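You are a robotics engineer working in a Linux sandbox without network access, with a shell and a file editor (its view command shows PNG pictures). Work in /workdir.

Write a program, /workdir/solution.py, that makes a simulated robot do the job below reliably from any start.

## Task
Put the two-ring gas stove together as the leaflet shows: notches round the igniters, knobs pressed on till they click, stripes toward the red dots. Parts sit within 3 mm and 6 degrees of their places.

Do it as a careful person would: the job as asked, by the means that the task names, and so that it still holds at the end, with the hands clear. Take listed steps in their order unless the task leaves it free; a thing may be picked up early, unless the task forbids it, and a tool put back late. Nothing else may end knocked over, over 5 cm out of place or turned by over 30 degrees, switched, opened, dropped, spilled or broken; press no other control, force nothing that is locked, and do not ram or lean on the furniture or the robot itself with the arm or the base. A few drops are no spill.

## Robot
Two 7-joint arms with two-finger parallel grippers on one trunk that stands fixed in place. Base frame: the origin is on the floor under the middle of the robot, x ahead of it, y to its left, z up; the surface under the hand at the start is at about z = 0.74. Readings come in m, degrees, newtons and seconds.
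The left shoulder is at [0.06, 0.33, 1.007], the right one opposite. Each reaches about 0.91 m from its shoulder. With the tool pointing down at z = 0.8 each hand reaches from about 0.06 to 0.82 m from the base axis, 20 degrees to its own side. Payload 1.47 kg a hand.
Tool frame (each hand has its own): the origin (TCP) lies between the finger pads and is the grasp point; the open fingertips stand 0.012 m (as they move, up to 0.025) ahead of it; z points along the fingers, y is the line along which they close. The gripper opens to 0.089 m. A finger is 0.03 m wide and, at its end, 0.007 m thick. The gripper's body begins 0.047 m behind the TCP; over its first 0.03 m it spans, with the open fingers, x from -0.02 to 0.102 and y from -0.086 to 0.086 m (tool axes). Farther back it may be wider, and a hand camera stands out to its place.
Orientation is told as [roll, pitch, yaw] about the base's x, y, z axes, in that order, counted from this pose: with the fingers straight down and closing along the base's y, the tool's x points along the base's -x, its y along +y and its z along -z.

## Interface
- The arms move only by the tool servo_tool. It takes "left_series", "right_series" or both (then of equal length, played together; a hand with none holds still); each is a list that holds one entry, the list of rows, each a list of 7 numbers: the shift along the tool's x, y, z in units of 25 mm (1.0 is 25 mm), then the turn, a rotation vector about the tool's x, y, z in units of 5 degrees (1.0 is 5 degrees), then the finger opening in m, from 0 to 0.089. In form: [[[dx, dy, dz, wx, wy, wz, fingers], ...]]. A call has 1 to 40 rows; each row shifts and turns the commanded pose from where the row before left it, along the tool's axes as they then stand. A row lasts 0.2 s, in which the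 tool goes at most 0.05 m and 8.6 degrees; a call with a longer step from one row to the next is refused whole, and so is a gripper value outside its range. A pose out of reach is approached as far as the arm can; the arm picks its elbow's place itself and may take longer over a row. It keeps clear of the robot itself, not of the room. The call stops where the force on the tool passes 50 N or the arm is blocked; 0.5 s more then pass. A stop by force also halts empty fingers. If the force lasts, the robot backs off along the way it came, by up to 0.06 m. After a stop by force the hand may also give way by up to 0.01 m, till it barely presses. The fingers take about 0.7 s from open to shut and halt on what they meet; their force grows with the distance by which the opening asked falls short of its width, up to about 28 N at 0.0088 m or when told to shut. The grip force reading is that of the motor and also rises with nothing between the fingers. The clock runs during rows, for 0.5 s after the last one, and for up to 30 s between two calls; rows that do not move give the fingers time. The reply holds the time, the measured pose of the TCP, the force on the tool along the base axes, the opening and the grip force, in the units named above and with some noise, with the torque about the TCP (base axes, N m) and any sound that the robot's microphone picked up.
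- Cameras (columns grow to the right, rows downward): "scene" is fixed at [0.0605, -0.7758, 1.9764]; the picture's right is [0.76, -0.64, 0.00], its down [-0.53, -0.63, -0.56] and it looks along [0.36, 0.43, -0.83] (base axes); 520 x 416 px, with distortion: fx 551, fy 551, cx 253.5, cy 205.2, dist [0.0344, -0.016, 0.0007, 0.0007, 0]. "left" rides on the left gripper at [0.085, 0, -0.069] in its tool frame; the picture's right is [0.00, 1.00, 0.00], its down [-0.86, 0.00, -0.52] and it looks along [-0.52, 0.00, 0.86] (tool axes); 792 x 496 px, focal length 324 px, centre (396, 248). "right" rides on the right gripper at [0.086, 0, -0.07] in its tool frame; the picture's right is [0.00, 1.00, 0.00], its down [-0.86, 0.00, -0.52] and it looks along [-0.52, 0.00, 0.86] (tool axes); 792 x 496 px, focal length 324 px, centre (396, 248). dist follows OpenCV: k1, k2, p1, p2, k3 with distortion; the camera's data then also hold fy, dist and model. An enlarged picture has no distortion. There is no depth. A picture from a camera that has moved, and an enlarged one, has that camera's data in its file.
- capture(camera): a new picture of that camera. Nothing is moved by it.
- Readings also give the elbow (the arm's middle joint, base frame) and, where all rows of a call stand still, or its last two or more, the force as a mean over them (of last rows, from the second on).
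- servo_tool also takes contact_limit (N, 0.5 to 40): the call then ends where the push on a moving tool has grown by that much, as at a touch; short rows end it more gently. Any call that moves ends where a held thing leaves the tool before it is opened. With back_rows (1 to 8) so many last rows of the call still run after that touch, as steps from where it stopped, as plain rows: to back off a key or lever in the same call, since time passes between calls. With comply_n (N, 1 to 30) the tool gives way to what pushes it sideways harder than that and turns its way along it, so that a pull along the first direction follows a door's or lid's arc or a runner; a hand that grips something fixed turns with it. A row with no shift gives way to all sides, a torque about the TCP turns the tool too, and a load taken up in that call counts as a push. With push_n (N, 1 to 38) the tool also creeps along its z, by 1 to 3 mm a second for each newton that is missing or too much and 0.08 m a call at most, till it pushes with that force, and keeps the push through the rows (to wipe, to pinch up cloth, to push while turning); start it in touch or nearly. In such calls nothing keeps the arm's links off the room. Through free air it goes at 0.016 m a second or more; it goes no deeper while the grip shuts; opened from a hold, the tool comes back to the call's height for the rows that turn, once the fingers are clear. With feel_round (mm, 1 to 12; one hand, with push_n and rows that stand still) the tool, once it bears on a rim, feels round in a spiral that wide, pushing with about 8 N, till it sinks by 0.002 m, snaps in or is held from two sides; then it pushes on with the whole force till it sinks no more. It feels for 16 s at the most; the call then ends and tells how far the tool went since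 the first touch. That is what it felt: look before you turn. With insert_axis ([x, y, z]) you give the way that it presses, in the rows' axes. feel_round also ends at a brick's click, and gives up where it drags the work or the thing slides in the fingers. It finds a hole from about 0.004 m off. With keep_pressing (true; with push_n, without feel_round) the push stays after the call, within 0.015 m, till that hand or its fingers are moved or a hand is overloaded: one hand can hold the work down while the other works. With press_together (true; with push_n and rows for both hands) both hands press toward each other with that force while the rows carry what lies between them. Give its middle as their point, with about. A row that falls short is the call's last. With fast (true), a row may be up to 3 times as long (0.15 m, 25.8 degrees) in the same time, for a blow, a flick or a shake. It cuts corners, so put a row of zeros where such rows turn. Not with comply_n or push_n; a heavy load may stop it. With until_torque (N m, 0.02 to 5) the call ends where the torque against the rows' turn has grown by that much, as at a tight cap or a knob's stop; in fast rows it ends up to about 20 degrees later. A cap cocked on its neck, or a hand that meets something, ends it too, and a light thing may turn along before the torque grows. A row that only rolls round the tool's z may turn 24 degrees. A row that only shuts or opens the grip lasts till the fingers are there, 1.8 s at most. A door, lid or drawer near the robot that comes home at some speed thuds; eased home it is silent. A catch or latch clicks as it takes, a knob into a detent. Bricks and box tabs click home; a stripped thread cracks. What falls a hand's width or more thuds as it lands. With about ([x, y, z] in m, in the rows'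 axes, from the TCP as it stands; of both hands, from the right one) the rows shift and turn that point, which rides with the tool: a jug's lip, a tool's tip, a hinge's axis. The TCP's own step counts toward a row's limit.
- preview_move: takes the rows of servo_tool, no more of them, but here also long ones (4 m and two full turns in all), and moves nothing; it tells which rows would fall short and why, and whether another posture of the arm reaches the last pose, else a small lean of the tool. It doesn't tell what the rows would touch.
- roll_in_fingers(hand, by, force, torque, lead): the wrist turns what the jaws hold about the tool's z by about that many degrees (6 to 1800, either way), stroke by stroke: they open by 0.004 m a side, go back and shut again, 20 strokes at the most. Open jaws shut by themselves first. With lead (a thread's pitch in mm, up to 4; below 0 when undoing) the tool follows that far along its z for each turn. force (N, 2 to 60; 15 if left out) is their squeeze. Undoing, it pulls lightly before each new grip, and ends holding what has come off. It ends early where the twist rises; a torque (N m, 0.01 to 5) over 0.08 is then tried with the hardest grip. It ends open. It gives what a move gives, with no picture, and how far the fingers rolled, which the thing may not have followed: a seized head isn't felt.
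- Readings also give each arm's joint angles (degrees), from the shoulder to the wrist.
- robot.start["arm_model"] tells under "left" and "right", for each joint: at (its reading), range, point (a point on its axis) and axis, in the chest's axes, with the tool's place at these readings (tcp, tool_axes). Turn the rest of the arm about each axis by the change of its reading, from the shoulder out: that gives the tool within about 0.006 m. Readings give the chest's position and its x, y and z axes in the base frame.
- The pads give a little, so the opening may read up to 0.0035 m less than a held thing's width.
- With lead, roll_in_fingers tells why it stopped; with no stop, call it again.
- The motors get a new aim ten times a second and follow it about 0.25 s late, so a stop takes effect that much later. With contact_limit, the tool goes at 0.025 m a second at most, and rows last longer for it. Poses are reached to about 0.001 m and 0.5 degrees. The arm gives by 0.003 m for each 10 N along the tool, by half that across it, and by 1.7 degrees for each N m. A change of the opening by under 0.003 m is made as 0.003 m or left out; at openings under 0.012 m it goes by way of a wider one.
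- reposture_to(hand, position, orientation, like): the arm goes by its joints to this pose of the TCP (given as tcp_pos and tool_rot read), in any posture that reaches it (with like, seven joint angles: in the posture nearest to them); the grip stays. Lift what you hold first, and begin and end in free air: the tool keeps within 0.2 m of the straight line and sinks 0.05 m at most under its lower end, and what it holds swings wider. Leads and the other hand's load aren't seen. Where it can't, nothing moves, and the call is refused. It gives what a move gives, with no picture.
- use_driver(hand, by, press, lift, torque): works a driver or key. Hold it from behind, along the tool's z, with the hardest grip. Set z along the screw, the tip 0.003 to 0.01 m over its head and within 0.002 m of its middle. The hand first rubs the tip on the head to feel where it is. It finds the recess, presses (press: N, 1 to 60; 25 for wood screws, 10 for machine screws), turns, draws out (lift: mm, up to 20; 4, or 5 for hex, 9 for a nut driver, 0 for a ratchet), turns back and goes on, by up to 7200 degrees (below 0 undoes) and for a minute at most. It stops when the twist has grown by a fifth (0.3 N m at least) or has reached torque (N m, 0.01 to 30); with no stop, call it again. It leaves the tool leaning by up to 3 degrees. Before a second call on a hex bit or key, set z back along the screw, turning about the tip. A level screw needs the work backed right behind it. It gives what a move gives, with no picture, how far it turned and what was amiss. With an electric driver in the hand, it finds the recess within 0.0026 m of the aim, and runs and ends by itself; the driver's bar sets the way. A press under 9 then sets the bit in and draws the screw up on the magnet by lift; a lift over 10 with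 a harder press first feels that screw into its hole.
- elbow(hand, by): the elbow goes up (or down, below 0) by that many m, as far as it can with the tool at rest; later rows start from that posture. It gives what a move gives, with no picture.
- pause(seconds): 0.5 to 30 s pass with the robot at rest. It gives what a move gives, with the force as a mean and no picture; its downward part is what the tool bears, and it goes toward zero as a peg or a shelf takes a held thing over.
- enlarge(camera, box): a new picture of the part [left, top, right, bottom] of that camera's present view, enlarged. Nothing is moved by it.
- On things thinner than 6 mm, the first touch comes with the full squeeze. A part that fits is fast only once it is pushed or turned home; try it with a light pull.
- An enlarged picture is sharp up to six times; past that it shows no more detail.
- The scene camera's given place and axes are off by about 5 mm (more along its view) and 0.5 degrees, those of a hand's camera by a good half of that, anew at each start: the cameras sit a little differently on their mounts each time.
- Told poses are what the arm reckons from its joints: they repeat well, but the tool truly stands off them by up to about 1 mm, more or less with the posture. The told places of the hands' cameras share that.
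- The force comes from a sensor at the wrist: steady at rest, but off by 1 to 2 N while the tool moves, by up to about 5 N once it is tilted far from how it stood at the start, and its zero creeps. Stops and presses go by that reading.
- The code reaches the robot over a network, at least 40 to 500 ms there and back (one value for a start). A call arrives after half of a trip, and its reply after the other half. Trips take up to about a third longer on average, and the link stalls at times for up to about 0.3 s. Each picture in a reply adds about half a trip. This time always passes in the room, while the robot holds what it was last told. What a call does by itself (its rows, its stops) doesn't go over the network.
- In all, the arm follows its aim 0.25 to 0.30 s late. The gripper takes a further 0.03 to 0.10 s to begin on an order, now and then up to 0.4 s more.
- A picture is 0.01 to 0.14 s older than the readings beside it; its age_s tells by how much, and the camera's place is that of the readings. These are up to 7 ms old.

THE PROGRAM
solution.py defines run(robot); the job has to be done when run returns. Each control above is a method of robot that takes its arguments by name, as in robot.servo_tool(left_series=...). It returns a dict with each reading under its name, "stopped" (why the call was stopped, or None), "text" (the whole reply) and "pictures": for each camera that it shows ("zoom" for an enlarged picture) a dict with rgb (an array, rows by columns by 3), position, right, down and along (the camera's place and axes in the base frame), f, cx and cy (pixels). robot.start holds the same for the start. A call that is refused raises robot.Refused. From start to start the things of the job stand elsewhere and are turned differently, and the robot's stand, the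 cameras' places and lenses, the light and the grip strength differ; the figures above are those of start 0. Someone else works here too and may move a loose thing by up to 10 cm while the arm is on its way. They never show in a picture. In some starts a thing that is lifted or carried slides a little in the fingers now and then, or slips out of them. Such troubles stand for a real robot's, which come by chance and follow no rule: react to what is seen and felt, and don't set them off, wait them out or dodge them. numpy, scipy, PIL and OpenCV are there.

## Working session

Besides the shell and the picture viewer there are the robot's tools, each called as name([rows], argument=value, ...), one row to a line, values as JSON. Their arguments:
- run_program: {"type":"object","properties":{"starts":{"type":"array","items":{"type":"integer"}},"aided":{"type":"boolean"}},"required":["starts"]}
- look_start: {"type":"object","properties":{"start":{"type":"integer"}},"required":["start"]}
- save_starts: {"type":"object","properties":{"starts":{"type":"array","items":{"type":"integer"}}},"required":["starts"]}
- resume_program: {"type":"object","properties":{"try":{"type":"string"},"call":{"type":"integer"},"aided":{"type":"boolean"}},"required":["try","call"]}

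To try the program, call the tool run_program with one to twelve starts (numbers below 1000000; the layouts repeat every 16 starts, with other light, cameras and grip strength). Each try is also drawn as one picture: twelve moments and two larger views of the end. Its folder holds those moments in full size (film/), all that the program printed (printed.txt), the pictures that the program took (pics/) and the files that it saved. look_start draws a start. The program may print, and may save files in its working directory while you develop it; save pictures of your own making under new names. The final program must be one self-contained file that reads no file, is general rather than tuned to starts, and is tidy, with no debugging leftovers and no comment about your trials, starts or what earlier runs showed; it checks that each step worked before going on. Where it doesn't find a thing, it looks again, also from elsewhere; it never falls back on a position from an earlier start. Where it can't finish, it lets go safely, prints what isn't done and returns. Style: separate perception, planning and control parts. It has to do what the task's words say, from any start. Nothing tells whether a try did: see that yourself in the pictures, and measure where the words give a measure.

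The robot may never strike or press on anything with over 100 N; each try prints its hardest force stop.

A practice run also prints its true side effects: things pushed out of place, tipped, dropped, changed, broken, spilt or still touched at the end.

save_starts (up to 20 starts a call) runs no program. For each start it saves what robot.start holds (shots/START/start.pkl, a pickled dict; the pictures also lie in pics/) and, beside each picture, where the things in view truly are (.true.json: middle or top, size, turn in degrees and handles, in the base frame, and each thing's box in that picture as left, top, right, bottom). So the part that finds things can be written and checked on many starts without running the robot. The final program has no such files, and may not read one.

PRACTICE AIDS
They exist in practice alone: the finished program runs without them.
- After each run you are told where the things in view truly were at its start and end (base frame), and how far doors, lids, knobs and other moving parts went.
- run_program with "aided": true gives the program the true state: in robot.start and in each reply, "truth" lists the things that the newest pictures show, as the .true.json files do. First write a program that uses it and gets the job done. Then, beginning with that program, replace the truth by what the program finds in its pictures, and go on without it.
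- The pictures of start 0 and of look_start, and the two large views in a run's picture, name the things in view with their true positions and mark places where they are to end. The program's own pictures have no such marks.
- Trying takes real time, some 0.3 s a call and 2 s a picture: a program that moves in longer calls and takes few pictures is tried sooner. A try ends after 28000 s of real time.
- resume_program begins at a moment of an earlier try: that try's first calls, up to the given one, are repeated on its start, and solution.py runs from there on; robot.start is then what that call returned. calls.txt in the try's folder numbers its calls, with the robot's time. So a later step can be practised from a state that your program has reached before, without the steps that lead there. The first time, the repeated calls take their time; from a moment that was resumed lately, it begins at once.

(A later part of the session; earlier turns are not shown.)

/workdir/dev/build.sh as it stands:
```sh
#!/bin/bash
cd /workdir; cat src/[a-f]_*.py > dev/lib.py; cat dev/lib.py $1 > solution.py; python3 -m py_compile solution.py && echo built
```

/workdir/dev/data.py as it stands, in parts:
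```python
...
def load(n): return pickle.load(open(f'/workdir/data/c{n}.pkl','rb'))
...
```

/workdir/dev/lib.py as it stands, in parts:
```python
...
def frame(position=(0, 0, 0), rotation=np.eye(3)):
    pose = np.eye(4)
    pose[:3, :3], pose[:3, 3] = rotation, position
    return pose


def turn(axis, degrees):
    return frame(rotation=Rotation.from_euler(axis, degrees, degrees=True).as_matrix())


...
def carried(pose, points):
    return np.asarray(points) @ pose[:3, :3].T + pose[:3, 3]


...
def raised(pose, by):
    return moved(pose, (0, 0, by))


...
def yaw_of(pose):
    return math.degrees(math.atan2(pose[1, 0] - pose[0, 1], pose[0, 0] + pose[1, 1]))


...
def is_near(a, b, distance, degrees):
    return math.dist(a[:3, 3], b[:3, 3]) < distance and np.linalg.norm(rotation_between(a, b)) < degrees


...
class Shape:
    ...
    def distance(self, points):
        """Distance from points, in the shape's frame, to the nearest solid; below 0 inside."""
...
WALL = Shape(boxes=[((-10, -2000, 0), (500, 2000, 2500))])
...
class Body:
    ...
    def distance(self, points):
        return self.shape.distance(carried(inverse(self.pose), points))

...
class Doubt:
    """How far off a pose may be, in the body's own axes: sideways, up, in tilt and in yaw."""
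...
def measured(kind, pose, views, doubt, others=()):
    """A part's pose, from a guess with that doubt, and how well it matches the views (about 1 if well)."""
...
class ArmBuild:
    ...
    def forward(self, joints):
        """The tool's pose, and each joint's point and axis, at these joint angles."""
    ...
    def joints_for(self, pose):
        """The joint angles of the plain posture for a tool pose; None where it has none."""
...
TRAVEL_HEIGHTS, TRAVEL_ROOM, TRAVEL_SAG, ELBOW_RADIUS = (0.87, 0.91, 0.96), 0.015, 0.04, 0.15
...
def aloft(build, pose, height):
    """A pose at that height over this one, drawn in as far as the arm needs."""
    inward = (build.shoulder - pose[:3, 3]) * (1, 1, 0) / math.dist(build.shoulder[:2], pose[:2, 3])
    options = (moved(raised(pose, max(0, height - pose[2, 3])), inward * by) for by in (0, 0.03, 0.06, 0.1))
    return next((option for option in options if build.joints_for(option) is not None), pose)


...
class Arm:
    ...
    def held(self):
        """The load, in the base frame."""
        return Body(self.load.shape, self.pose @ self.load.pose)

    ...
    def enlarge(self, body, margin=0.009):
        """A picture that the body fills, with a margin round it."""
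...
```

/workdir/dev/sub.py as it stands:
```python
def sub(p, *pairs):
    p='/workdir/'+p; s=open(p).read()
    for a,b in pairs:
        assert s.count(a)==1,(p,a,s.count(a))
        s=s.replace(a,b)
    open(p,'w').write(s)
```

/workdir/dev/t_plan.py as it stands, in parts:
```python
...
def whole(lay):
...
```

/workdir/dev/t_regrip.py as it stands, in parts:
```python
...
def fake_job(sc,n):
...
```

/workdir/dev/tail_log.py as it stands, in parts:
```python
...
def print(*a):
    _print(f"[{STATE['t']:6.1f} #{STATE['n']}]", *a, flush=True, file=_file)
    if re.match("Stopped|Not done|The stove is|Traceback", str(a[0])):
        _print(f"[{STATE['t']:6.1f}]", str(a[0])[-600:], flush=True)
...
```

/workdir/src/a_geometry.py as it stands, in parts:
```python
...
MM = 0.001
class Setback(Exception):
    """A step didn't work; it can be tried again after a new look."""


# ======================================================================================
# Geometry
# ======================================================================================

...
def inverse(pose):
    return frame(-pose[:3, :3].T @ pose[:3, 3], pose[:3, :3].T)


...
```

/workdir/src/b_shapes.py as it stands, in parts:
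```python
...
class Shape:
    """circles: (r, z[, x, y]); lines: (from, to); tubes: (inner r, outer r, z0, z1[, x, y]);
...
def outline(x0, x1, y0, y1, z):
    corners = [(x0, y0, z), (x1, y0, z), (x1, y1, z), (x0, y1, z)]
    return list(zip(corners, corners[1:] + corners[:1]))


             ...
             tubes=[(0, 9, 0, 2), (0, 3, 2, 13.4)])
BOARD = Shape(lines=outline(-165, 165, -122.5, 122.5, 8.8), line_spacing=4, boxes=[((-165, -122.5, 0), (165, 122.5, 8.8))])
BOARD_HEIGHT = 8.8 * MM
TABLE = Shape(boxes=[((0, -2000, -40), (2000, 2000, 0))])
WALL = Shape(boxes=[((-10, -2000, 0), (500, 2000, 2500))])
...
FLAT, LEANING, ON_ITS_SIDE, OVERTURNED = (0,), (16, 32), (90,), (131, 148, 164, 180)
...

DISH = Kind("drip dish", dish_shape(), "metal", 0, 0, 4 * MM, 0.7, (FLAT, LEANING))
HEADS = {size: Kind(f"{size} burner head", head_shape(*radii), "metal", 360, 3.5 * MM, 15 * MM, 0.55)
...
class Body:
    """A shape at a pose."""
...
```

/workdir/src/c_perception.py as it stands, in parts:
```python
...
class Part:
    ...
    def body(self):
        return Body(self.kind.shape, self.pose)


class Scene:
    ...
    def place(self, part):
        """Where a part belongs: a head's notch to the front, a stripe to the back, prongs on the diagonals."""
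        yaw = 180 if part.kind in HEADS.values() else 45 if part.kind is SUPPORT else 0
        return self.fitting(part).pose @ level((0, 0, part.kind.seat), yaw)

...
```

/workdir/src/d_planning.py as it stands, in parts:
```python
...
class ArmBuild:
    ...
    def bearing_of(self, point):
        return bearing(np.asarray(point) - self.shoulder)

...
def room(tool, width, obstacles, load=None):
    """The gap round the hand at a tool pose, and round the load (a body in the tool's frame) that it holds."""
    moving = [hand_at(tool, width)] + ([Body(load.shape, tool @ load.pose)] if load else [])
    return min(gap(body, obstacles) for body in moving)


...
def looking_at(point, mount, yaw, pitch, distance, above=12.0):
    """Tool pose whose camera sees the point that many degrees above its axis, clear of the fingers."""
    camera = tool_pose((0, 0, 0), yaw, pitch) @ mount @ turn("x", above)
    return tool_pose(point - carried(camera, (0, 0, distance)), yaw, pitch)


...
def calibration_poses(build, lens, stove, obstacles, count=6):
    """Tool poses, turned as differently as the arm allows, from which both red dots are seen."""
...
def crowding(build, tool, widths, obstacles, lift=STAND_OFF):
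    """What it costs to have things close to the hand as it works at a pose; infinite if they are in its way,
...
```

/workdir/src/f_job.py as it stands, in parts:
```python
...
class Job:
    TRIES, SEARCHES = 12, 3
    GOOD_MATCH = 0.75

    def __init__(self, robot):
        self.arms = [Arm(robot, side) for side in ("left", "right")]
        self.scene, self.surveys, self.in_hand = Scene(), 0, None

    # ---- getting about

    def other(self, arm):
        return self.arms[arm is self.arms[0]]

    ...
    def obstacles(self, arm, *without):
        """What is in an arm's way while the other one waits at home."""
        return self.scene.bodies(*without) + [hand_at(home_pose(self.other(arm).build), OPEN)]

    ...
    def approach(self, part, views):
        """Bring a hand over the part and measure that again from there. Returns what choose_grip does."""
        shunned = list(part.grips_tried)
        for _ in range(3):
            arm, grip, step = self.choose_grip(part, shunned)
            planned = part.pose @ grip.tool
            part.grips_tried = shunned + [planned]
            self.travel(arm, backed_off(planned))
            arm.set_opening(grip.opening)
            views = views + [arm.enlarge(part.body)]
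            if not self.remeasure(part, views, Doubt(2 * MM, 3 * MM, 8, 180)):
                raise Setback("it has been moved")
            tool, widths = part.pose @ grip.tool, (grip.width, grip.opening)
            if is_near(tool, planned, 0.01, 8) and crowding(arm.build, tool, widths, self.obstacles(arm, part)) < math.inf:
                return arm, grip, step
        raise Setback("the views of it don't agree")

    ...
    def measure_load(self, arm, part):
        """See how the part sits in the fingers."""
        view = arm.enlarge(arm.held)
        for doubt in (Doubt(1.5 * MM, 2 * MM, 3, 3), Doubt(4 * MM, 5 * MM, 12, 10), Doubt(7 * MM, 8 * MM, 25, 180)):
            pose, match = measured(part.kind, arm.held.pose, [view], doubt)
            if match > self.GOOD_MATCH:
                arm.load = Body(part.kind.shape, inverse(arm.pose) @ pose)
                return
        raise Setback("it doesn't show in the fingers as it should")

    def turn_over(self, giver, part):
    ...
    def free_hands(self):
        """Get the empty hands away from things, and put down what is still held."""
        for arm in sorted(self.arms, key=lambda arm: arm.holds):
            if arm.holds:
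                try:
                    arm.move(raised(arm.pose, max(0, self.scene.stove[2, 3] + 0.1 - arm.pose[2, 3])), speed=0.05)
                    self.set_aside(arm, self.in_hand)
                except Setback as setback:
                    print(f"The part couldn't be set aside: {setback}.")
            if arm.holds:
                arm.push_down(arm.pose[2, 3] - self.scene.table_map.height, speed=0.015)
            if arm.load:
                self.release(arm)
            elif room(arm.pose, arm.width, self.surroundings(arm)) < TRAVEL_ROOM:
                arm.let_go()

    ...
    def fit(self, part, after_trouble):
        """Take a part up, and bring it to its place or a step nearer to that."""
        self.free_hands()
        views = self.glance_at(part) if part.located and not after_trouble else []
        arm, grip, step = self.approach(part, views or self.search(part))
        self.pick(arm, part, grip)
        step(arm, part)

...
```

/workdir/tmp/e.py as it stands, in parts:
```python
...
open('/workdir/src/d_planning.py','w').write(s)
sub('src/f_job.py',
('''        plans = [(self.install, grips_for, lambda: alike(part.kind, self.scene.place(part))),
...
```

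View /workdir/v.png

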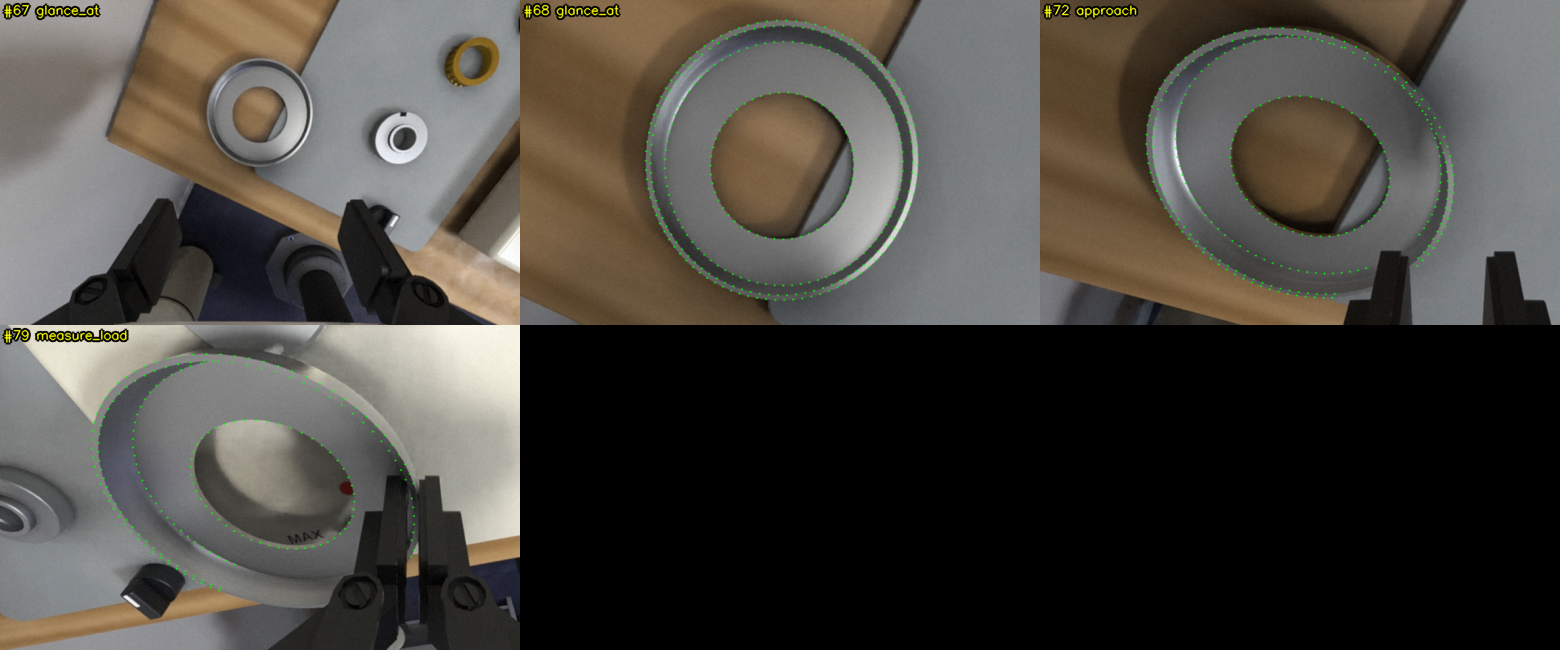

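```bash
cd /workdir && grep -h FEEL runs/030_*/log.txt runs/025_*/log.txt runs/026_*/log.txt | sed -e 's/.*FEEL *the //' -e 's/tool went since the first touch://' -e 's/\/ stopped.*| tool/| tool/' | cut -c1-200; python3 - <<'EOF'
import glob,pickle,sys,collections
sys.path.insert(0,'/workdir/dev')
from logs import *
Q=collections.defaultdict(list)
for d in sorted(glob.glob('/workdir/runs/02[56]*/log.pkl')+glob.glob('/workdir/runs/030*/log.pkl')):
    L=pickle.load(open(d,'rb')); last={}
    for e in L['events']: last[(e['n'],e['ctx'][-1],e['kind'])]=e
    for (n,c,k),e in last.items(): Q[(c,k if k!='guide' else 'g:'+e['ctx'][0].split(' of')[0])].append(e['q'])
for k in sorted(Q): print(k,len(Q[k]),np.sort(Q[k])[:5].round(2),np.median(Q[k]).round(2))
EOF
```

```text
right  [-0.0003, 0.0009, -0.0024] | tool x [0.77 0.64]
right  [-0.0014, -0.0012, 0.0003] | tool x [1.   0.01]
left  [-0.0003, 0.0003, -0.0089] | tool x [ 1.   -0.01]
right  [-0.0019, -0.0003, -0.0003] | tool x [0.94 0.35]
right  [-0.0003, -0.0004, -0.0094] | tool x [-0.01  1.  ]
left  [-0.0007, 0.0008, -0.0096] | tool x [0.   0.99]
right  [-0.0005, -0.0009, -0.0084] | tool x [0.86 0.51]
right  [-0.0008, -0.001, 0.0003] | tool x [ 1.   -0.01]
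right  [-0.0014, -0.0007, 0.0002] | tool x [1.   0.01]
left  [-0.0004, 0.0003, -0.0091] | tool x [ 1.   -0.02]
right  [-0.0003, 0.0, -0.0091] | tool x [ 0.99 -0.01]
right  [-0.0006, 0.0009, -0.0018] | tool x [ 1.   -0.01]
right  [-0.0006, -0.0003, -0.0092] | tool x [1.   0.01]
right  [-0.001, -0.0012, 0.0006] | tool x [-1.    0.01]
right  [-0.0009, -0.0004, -0.0095] | tool x [ 1.   -0.01]
left  [-0.0006, 0.0005, -0.009] | tool x [-0.95 -0.  ]
right  [-0.003, -0.0015, -0.0004] | tool x [0.94 0.34]
('confirms', 'drip dish') 32 [0.98 0.98 1.   1.01 1.02] 1.06
('confirms', 'knob') 57 [1.48 1.49 1.5  1.51 1.52] 1.58
('confirms', 'large burner head') 16 [1.23 1.23 1.23 1.27 1.28] 1.31
('confirms', 'large burner lid') 30 [1.05 1.07 1.07 1.08 1.08] 1.17
('confirms', 'large flame ring') 16 [1.15 1.19 1.19 1.19 1.2 ] 1.22
('confirms', 'pan support') 58 [1.   1.03 1.03 1.04 1.05] 1.15
('confirms', 'small burner head') 16 [1.17 1.25 1.25 1.31 1.32] 1.4
('confirms', 'small burner lid') 29 [1.03 1.04 1.04 1.06 1.09] 1.2
('confirms', 'small flame ring') 16 [1.13 1.2  1.2  1.2  1.2 ] 1.21
('measure_load', 'drip dish') 33 [0.75 0.77 0.89 0.91 0.91] 1.01
('measure_load', 'knob') 41 [1.44 1.44 1.47 1.48 1.49] 1.57
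('measure_load', 'large burner head') 18 [1.2  1.2  1.21 1.21 1.23] 1.26
('measure_load', 'large burner lid') 17 [0.91 0.94 1.01 1.04 1.06] 1.09
('measure_load', 'large flame ring') 16 [1.15 1.16 1.17 1.17 1.18] 1.2
('measure_load', 'pan support') 30 [1.08 1.08 1.11 1.11 1.12] 1.17
('measure_load', 'small burner head') 20 [1.13 1.15 1.15 1.19 1.19] 1.22
('measure_load', 'small burner lid') 16 [1.01 1.02 1.03 1.07 1.08] 1.11
('measure_load', 'small flame ring') 17 [1.13 1.14 1.16 1.17 1.17] 1.19
('remeasure', 'drip dish') 70 [0.89 0.96 0.97 0.98 1.01] 1.11
('remeasure', 'knob') 66 [1.19 1.37 1.44 1.47 1.48] 1.6
('remeasure', 'large burner head') 38 [1.23 1.24 1.24 1.28 1.29] 1.43
('remeasure', 'large burner lid') 35 [1.03 1.04 1.05 1.07 1.07] 1.16
('remeasure', 'large flame ring') 34 [1.17 1.19 1.19 1.2  1.2 ] 1.25
('remeasure', 'pan support') 63 [0.98 1.   1.   1.01 1.01] 1.11
('remeasure', 'small burner head') 35 [1.09 1.14 1.27 1.28 1.28] 1.45
('remeasure', 'small burner lid') 33 [1.04 1.09 1.1  1.11 1.12] 1.19
('remeasure', 'small flame ring') 35 [1.   1.13 1.16 1.17 1.18] 1.27
('sighted_place', 'g:drip dish') 32 [0.73 0.73 0.73 0.74 0.74] 0.79
('sighted_place', 'g:knob') 29 [0.78 0.78 0.78 0.78 0.79] 0.84
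('sighted_place', 'g:large burner head') 16 [0.76 0.78 0.78 0.78 0.78] 0.8
('sighted_place', 'g:large burner lid') 16 [0.79 0.81 0.84 0.84 0.85] 0.85
('sighted_place', 'g:large flame ring') 16 [0.74 0.75 0.76 0.77 0.78] 0.8
('sighted_place', 'g:pan support') 30 [0.58 0.59 0.62 0.62 0.62] 0.71
('sighted_place', 'g:small burner head') 16 [0.73 0.75 0.76 0.77 0.77] 0.78
('sighted_place', 'g:small burner lid') 15 [0.81 0.82 0.83 0.83 0.84] 0.84
('sighted_place', 'g:small flame ring') 16 [0.76 0.78 0.79 0.8  0.8 ] 0.81
```

```bash
cd /workdir && python3 - <<'EOF'
import sys; sys.path.insert(0,'dev')
from sub import sub
sub('src/b_shapes.py',('"metal", 0, 0, 4 * MM, 0.7, (FLAT','"metal", 0, 0, 4 * MM, 0.64, (FLAT'),
('''BOARD = Shape(lines=outline(-165, 165, -122.5, 122.5, 8.8), line_spacing=4, boxes=[((-165, -122.5, 0), (165, 122.5, 8.8))])
''','''BOARD = Shape(lines=outline(-165, 165, -122.5, 122.5, 8.8), line_spacing=4,
              boxes=[((-165, -122.5, 0), (165, 122.5, 8.8))])
'''))
sub('src/a_geometry.py',('''    """A step didn't work; it can be tried again after a new look."""
''','''    """A step didn't work; it can be tried again after a new look."""


# The arithmetic on a picture that shows nothing of use can fail, too; a new look helps there as well.
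TROUBLE = (Setback, ValueError, IndexError)
'''))
sub('src/f_job.py',("    GOOD_MATCH = 0.75\n","    GOOD_MATCH, FAIR_MATCH = 0.75, 0.6\n"),
('''        view = arm.enlarge(arm.held)
        for doubt in (Doubt(1.5 * MM, 2 * MM, 3, 3), Doubt(4 * MM, 5 * MM, 12, 10), Doubt(7 * MM, 8 * MM, 25, 180)):
            pose, match = measured(part.kind, arm.held.pose, [view], doubt)
            if match > self.GOOD_MATCH:
                arm.load = Body(part.kind.shape, inverse(arm.pose) @ pose)
                return
        raise Setback("it doesn't show in the fingers as it should")
''','''        view, fits = arm.enlarge(arm.held), []
        for doubt in (Doubt(1.5 * MM, 2 * MM, 3, 3), Doubt(4 * MM, 5 * MM, 12, 10), Doubt(7 * MM, 8 * MM, 25, 180)):
            fits.append(measured(part.kind, arm.held.pose, [view], doubt))
            if fits[-1][1] > self.GOOD_MATCH:
                break
        pose, match = max(fits, key=lambda fit: fit[1])
        if match < self.FAIR_MATCH:
            raise Setback("it doesn't show in the fingers as it should")
        arm.load = Body(part.kind.shape, inverse(arm.pose) @ pose)
'''),
('''                except Setback as setback:
                    print(f"The part couldn't be set aside: {setback}.")''','''                except TROUBLE as trouble:
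                    print(f"The part couldn't be set aside: {trouble}.")'''),
('''            except Setback as setback:
                print(f"Trouble in looking round: {setback}.")''','''            except TROUBLE as trouble:
                print(f"Trouble in looking round: {trouble}.")'''),
('''            except Setback as setback:
                print(f"Trouble with the {part}: {setback}.")''','''            except TROUBLE as trouble:
                print(f"Trouble with the {part}: {trouble}.")'''),
('''        except Setback as setback:
            print(f"Stopped: {setback}.")''','''        except TROUBLE as trouble:
            print(f"Stopped: {trouble}.")'''))
EOF
awk 'length>120 {print FILENAME":"FNR": "$0}' src/*.py; python3 - <<'EOF'
import json,glob
for n in range(16):
    f=glob.glob(f'/workdir/shots/{n}/pics/*scene*.true.json')
    T=json.load(open(f[0])); T=T if isinstance(T,list) else T.get('things',T)
    print(n,[(t['name'][:12],t.get('centre'),t.get('yaw')) for t in T if 'stove' in t['name'] and 'knob' not in t['name'] or 'board' in t['name']])
EOF
```

```text
src/c_perception.py:86:         places, ways = points.astype(np.float32) @ rotation + local[:, None, :3, 3], tangents.astype(np.float32) @ rotation
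src/c_perception.py:252:         free &= (self.ys > self.sides[0] + 0.1) & (self.ys < self.sides[1] - 0.1) & (self.xs > self.front + 0.1)[:, None]
src/d_planning.py:85:             least = min(least, other.distance(probes).min(), body.distance(carried(other.pose, other.shape.probes)).min())
src/d_planning.py:170:     options = list(filter(is_good, (looking_at(stove[:3, 3], lens.pose, build.bearing_of(stove[:3, 3]) + spin, pitch, 0.24)
src/d_planning.py:296:     least, least_above = (min(room(pose, width, obstacles) for width in widths) for pose in (tool, raised(tool, 4 * MM)))
src/f_job.py:183:             if is_near(tool, planned, 0.01, 8) and crowding(arm.build, tool, widths, self.obstacles(arm, part)) < math.inf:
0 [('two-ring gas', [0.627, -0.05, 0.778], -90.0), ('grey drying ', [0.606, -0.385, 0.744], -90.0), ('grey drying ', [0.611, 0.299, 0.744], -91.0)]
1 [('two-ring gas', [0.626, 0.0, 0.778], -90.0), ('grey drying ', [0.613, -0.35, 0.744], -92.0)]
2 [('two-ring gas', [0.676, 0.0, 0.778], -90.0), ('grey drying ', [0.651, -0.348, 0.744], -87.0)]
3 [('two-ring gas', [0.627, -0.05, 0.778], -90.0), ('grey drying ', [0.613, 0.286, 0.744], -87.0), ('grey drying ', [0.597, -0.399, 0.744], -91.0)]
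4 [('two-ring gas', [0.495, -0.03, 0.778], -180.0), ('grey drying ', [0.517, -0.332, 0.744], -86.0), ('stove leafle', [0.858, 0.036, 0.873], -93.0), ('grey drying ', [0.522, 0.352, 0.744], -95.0)]
5 [('two-ring gas', [0.626, 0.1, 0.778], -90.0), ('grey drying ', [0.594, -0.231, 0.744], -90.0), ('grey drying ', [0.588, 0.434, 0.744], -88.0)]
6 [('two-ring gas', [0.677, 0.1, 0.778], -90.0), ('grey drying ', [0.669, -0.237, 0.744], -90.0)]
7 [('two-ring gas', [0.673, -0.047, 0.778], -89.0), ('grey drying ', [0.646, 0.3, 0.744], -93.0)]
8 [('two-ring gas', [0.668, 0.1, 0.778], -91.0), ('grey drying ', [0.665, -0.237, 0.744], -91.0)]
9 [('two-ring gas', [0.526, 0.0, 0.778], -90.0), ('grey drying ', [0.49, -0.343, 0.744], -94.0), ('grey drying ', [0.512, 0.349, 0.744], -91.0), ('stove leafle', [0.794, -0.039, 0.873], -90.0)]
10 [('two-ring gas', [0.527, 0.05, 0.778], -90.0), ('grey drying ', [0.527, -0.297, 0.744], -90.0), ('grey drying ', [0.506, 0.385, 0.744], -90.0), ('stove leafle', [0.842, 0.092, 0.873], -81.0)]
11 [('two-ring gas', [0.577, -0.05, 0.778], -90.0), ('grey drying ', [0.556, -0.385, 0.744], -90.0), ('grey drying ', [0.556, 0.285, 0.744], -90.0)]
12 [('two-ring gas', [0.626, 0.05, 0.778], -90.0), ('grey drying ', [0.614, -0.286, 0.744], -89.0), ('grey drying ', [0.59, 0.394, 0.744], -90.0)]
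13 [('two-ring gas', [0.626, 0.0, 0.778], -90.0), ('grey drying ', [0.613, -0.349, 0.744], -92.0), ('grey drying ', [0.59, 0.352, 0.744], -92.0)]
14 [('two-ring gas', [0.576, 0.05, 0.778], -90.0), ('grey drying ', [0.556, -0.285, 0.744], -90.0)]
15 [('two-ring gas', [0.676, 0.1, 0.778], -90.0)]
```

```bash
cd /workdir && python3 - <<'EOF'
import sys; sys.path.insert(0,'dev')
from sub import sub
sub('src/c_perception.py',
('''        places, ways = points.astype(np.float32) @ rotation + local[:, None, :3, 3], tangents.astype(np.float32) @ rotation
''','''        places = points.astype(np.float32) @ rotation + local[:, None, :3, 3]
        ways = tangents.astype(np.float32) @ rotation
'''),
('''        free &= (self.ys > self.sides[0] + 0.1) & (self.ys < self.sides[1] - 0.1) & (self.xs > self.front + 0.1)[:, None]
''','''        free &= np.outer(self.xs > self.front + 0.1, (self.ys > self.sides[0] + 0.1) & (self.ys < self.sides[1] - 0.1))
'''))
sub('src/d_planning.py',
('''            least = min(least, other.distance(probes).min(), body.distance(carried(other.pose, other.shape.probes)).min())
''','''            others_probes = carried(other.pose, other.shape.probes)
            least = min(least, other.distance(probes).min(), body.distance(others_probes).min())
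'''),
('''    options = list(filter(is_good, (looking_at(stove[:3, 3], lens.pose, build.bearing_of(stove[:3, 3]) + spin, pitch, 0.24)
''','''    point = stove[:3, 3]
    options = list(filter(is_good, (looking_at(point, lens.pose, build.bearing_of(point) + spin, pitch, 0.24)
'''),
('''    least, least_above = (min(room(pose, width, obstacles) for width in widths) for pose in (tool, raised(tool, 4 * MM)))
    return max(0, 5.5 - least_above / MM)''','''    least, above = (min(room(pose, width, obstacles) for width in widths) for pose in (tool, raised(tool, 4 * MM)))
    return max(0, 5.5 - above / MM)'''))
sub('src/f_job.py',
('''            tool, widths = part.pose @ grip.tool, (grip.width, grip.opening)
            if is_near(tool, planned, 0.01, 8) and crowding(arm.build, tool, widths, self.obstacles(arm, part)) < math.inf:
''','''            tool, widths, obstacles = part.pose @ grip.tool, (grip.width, grip.opening), self.obstacles(arm, part)
            if is_near(tool, planned, 0.01, 8) and crowding(arm.build, tool, widths, obstacles) < math.inf:
'''))
EOF
awk 'length>120 {print FILENAME":"FNR": "$0}' src/*.py; dev/build.sh
cat > dev/t_synth.py <<'EOF'
"""offline: plan the whole job on shifted / mirrored / turned layouts"""
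import sys,glob; sys.path.insert(0,'/workdir/dev')
from t_plan import *
import t_plan
def variant(c):
    lay,dx,dy,mirror,spin=c
    l0=t_plan.lscene
    def ls(L,n):
        sc=l0(L,n); sc.table_map.front=max(sc.table_map.front,sc.stove[0,3]-0.2) if lay!=4 else sc.table_map.front
        M=np.diag([1.,-1,1,1]) if mirror else np.eye(4); S=frame((dx,dy,0))
        f=lambda p: S@M@p@M
        centre=sc.stove@frame((0.073,0,0)); sc.stove=f(centre)@turn('z',spin)@frame((-0.073,0,0))
        for b in sc.furnishings+sc.walls: b.pose=f(b.pose)
        for p in sc.parts: p.pose=f(p.pose)
        if mirror: sc.table_map.sides=-sc.table_map.sides[::-1]
        sc.table_map.sides=sc.table_map.sides+dy; sc.table_map.front+=dx; sc.table.pose[0,3]=sc.table_map.front
        for a,b in itertools.combinations(sc.parts,2):
            if a.kind is b.kind and (a.pose-b.pose)[:2,3]@(sc.place(a)-sc.place(b))[:2,3]<0: a.pose,b.pose=b.pose,a.pose
        job=fake_job(sc,lay); INFO[:]=[len(calibration_poses(a.build,a.lens,sc.stove,job.obstacles(a))) for a in job.arms]+[sc.stove[:2,3].round(2),round(yaw_of(sc.stove))]
        return sc
    INFO=[]; t_plan.lscene=ls
    try: r=whole(lay)
    finally: t_plan.lscene=l0
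    return f'{c} {INFO}\n    {r}'
if __name__=='__main__':
    from multiprocessing import Pool
    C=[(4,0,0,True,0),(4,0,0,False,180),(4,0.1,0,False,0),(4,0.1,0.1,True,0),(6,0.05,0,False,0),(2,0.05,0,False,0),(7,0,-0.06,False,0),(8,0,0.05,False,0),(9,-0.05,0,False,0),(9,0,0,False,180),(11,0,0,True,0),(15,0,0,True,0)]
    with Pool(2) as p:
        for l in p.imap(variant,C,1): print(l,flush=True)
EOF
export OMP_NUM_THREADS=1 OPENBLAS_NUM_THREADS=1; time python3 dev/t_synth.py
```

```text
built
(4, 0, 0, True, 0) [6, 6, array([ 0.49, -0.05]), 90]
     4 r0.0/0/42  l0.0/0/48  r0.0/0/44  l1.1/0/52  r0.0/0/46  l0.0/0/53  r1.3/8/58  l0.6/0/54  l0.0/0/50  r0.0/0/55  r0.0/0/44  l0.0/0/63   legs 95 28s
(4, 0, 0, False, 180) [6, 6, array([ 0.5, -0.1]), 90]
     4 l0.0/0/42  r0.0/0/50  l0.0/0/44  r1.1/0/57  l0.0/0/45  r0.0/0/56  l1.3/8/57  r0.6/0/56  r0.0/0/51  l0.0/0/53  l0.0/0/51  r0.0/0/55   legs 98 29s
(4, 0.1, 0, False, 0) [6, 6, array([0.59, 0.05]), -90]
     4 r0.0/0/55  l0.0/0/46  l1.3/16/41 r1.1/0/46  l1.3/16/42 r0.0/0/48  l1.9/16/41 r0.6/0/48  l0.7/8/49  r0.0/0/50  r2.0/24/59 l0.0/0/48   legs 97 17s
(4, 0.1, 0.1, True, 0) [6, 6, array([0.59, 0.05]), 90]
     4 r0.0/0/53  l0.0/0/53  r0.0/0/56  l1.1/0/59  r0.0/0/58  l0.0/0/60  l1.3/8/35  l0.6/0/59  l0.0/0/50  r1.3/16/41 [FAIL knob of the large burner: there is no clear way for the arm] l0.7/8/64   legs 89 21s
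(6, 0.05, 0, False, 0) [6, 6, array([0.65, 0.1 ]), 0]
     6 l0.0/0/55  r1.3/16/39 l1.8/8/51  r2.0/24/31 l0.7/8/50  r2.0/24/32 l0.7/8/50  r3.3/32/17 l0.7/8/51  r2.7/32/21 l1.3/16/28 r0.0/0/60   legs 97 14s
(2, 0.05, 0, False, 0) [6, 6, array([ 0.65, -0.  ]), 0]
     2 l0.0/0/61  r0.0/0/61  l2.4/16/43 r1.3/16/44 l1.3/16/39 r1.3/16/40 l2.6/24/26 r1.9/16/40 l2.0/24/32 r1.3/16/41 l5.7/8/49  r5.7/8/66   legs 100 20s
(7, 0, -0.06, False, 0) [6, 6, array([ 0.59, -0.11]), 1]
     7 l0.0/0/59  r0.0/0/52  l0.7/8/50  r0.0/0/56  l0.7/8/53  r0.0/0/58  l1.9/16/39 r1.3/8/45  l0.0/0/60  r2.0/24/35 l1.3/16/40 r0.7/8/36   legs 96 10s
(8, 0, 0.05, False, 0) [6, 6, array([0.59, 0.15]), -1]
     8 l0.0/0/50  r0.0/0/65  l1.1/0/56  r1.3/16/40 l0.0/0/56  r1.3/16/42 l1.9/16/30 r1.9/16/42 l2.0/24/37 r2.0/24/25 l0.0/0/47  r0.0/0/58   legs 98 16s
(9, -0.05, 0, False, 0) [6, 6, array([0.4, 0. ]), 0]
     9 l0.0/0/42  r0.0/0/42  l0.0/0/43  r0.0/0/44  l0.0/0/45  r0.0/0/46  l0.6/0/46  r0.0/0/46  l0.0/0/50  r0.0/0/51  l0.0/0/44  r0.7/8/36   legs 99 28s
(9, 0, 0, False, 180) [6, 6, array([0.59, 0.  ]), -180]
     9 r0.0/0/42  l0.0/0/42  l0.0/0/56  r0.0/0/58  l0.0/0/53  r0.0/0/54  l0.0/0/53  r0.0/0/54  r0.0/0/50  l0.0/0/50  r0.0/0/54  l0.0/0/54   legs 99 32s
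(11, 0, 0, True, 0) [6, 6, array([0.5 , 0.05]), 0]
    11 l0.0/0/45  r0.0/0/49  r0.7/8/50  l0.0/0/56  r0.7/8/52  l0.0/0/59  r0.7/8/52  l0.0/0/59  l0.0/0/56  r0.0/0/59  l0.0/0/44  l0.7/8/66   legs 97 19s
(15, 0, 0, True, 0) [6, 6, array([ 0.6, -0.1]), 0]
    15 l0.0/0/59  r0.0/0/51  r0.7/8/55  r2.0/24/32 r0.7/8/52  l3.3/40/13 r1.3/16/38 l3.3/40/12 l0.0/0/61  r2.0/24/34 l0.0/0/55  r0.0/0/48   legs 101 16s
real	2m16.151s
user	4m11.628s
sys	0m0.770s
```

```bash
cd /workdir && cat > /tmp/t.py <<'EOF'
import sys; sys.path.insert(0,'/workdir/dev')
from t_synth import *
import lib,traceback
r0=lib.route
def route(build,joints,start,goal,width,obstacles,load):
    try: return r0(build,joints,start,goal,width,obstacles,load)
    except Setback:
        print(''.join(traceback.format_stack(limit=6)[:-1])); print(build.outward,np.round(joints),start[:3,3],'->',goal[:3,3],build.joints_for(goal).round(),load is not None)
        for h in TRAVEL_HEIGHTS:
            up,over=aloft(build,start,h),aloft(build,goal,h); P=[np.array(joints)]+[build.joints_for(p) for p in (up,over,goal)]
            for a,b in zip(P,P[1:]):
                S=[build.forward(x) for x in np.linspace(a,b,10)]
                print(h,np.array([room(s[0],width,obstacles,load)*1e3 for s in S]).round(),np.array([s[0][2,3] for s in S]).round(2),np.array([w.distance(s[1][3])-0.15 for s in S for w in obstacles if w.shape is WALL]).round(2))
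        raise
lib.route=route
print(variant((4,0.1,0.1,True,0)))
EOF
export OMP_NUM_THREADS=1 OPENBLAS_NUM_THREADS=1; python3 /tmp/t.py
```

```text
  File "/workdir/dev/t_synth.py", line 22, in variant
    try: r=whole(lay)
  File "/workdir/dev/t_plan.py", line 16, in whole
    job.look_down_on(part.pose)
  File "/workdir/dev/lib.py", line 1645, in look_down_on
    self.travel(arm, tool)
  File "/workdir/dev/lib.py", line 1614, in travel
    self.go(arm, goal)
  File "/workdir/dev/lib.py", line 1603, in go
    for pose in route(arm.build, arm.joints, arm.pose, goal, arm.width, self.surroundings(arm), arm.load):

-1 [ 36.  40.   0.  72.   3.  52. -11.] [0.64 0.1  0.92] -> [ 0.35 -0.23  0.9 ] [ 18. -45.   0. 173.   0.  32.  -0.] False
0.87 [30. 30. 30. 30. 30. 30. 30. 30. 30. 30.] [0.92 0.92 0.92 0.92 0.92 0.92 0.92 0.92 0.92 0.92] [0.17 0.17 0.17 0.17 0.17 0.17 0.17 0.17 0.17 0.17]
0.87 [30. 30. 30. 30. 30. 30. 30. 30. 30. 30.] [0.92 0.95 0.97 0.98 0.99 0.98 0.97 0.95 0.93 0.9 ] [ 0.17  0.15  0.12  0.09  0.07  0.04  0.02  0.01 -0.01 -0.02]
0.87 [30. 30. 30. 30. 30. 30. 30. 30. 30. 30.] [0.9 0.9 0.9 0.9 0.9 0.9 0.9 0.9 0.9 0.9] [-0.02 -0.02 -0.02 -0.02 -0.02 -0.02 -0.02 -0.02 -0.02 -0.02]
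0.91 [30. 30. 30. 30. 30. 30. 30. 30. 30. 30.] [0.92 0.92 0.92 0.92 0.92 0.92 0.92 0.92 0.92 0.92] [0.17 0.17 0.17 0.17 0.17 0.17 0.17 0.17 0.17 0.17]
0.91 [30. 30. 30. 30. 30. 30. 30. 30. 30. 30.] [0.92 0.95 0.97 0.99 1.   1.   0.99 0.97 0.94 0.91] [ 0.17  0.15  0.12  0.09  0.07  0.04  0.02  0.   -0.01 -0.02]
0.91 [30. 30. 30. 30. 30. 30. 30. 30. 30. 30.] [0.91 0.91 0.91 0.91 0.9  0.9  0.9  0.9  0.9  0.9 ] [-0.02 -0.02 -0.02 -0.02 -0.02 -0.02 -0.02 -0.02 -0.02 -0.02]
0.96 [30. 30. 30. 30. 30. 30. 30. 30. 30. 30.] [0.92 0.93 0.93 0.94 0.94 0.94 0.95 0.95 0.96 0.96] [0.17 0.17 0.17 0.17 0.17 0.17 0.17 0.17 0.17 0.17]
0.96 [30. 30. 30. 30. 30. 30. 30. 30. 30. 30.] [0.96 0.99 1.02 1.04 1.05 1.05 1.04 1.02 0.99 0.96] [ 0.17  0.14  0.11  0.09  0.06  0.03  0.01 -0.   -0.02 -0.02]
0.96 [30. 30. 30. 30. 30. 30. 30. 30. 30. 30.] [0.96 0.95 0.95 0.94 0.93 0.92 0.92 0.91 0.9  0.9 ] [-0.02 -0.02 -0.02 -0.02 -0.02 -0.02 -0.02 -0.02 -0.02 -0.02]
(4, 0.1, 0.1, True, 0) [6, 6, array([0.59, 0.05]), 90]
     4 r0.0/0/53  l0.0/0/53  r0.0/0/56  l1.1/0/59  r0.0/0/58  l0.0/0/60  l1.3/8/35  l0.6/0/59  l0.0/0/50  r1.3/16/41 [FAIL knob of the large burner: there is no clear way for the arm] l0.7/8/64   legs 89 23s
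```

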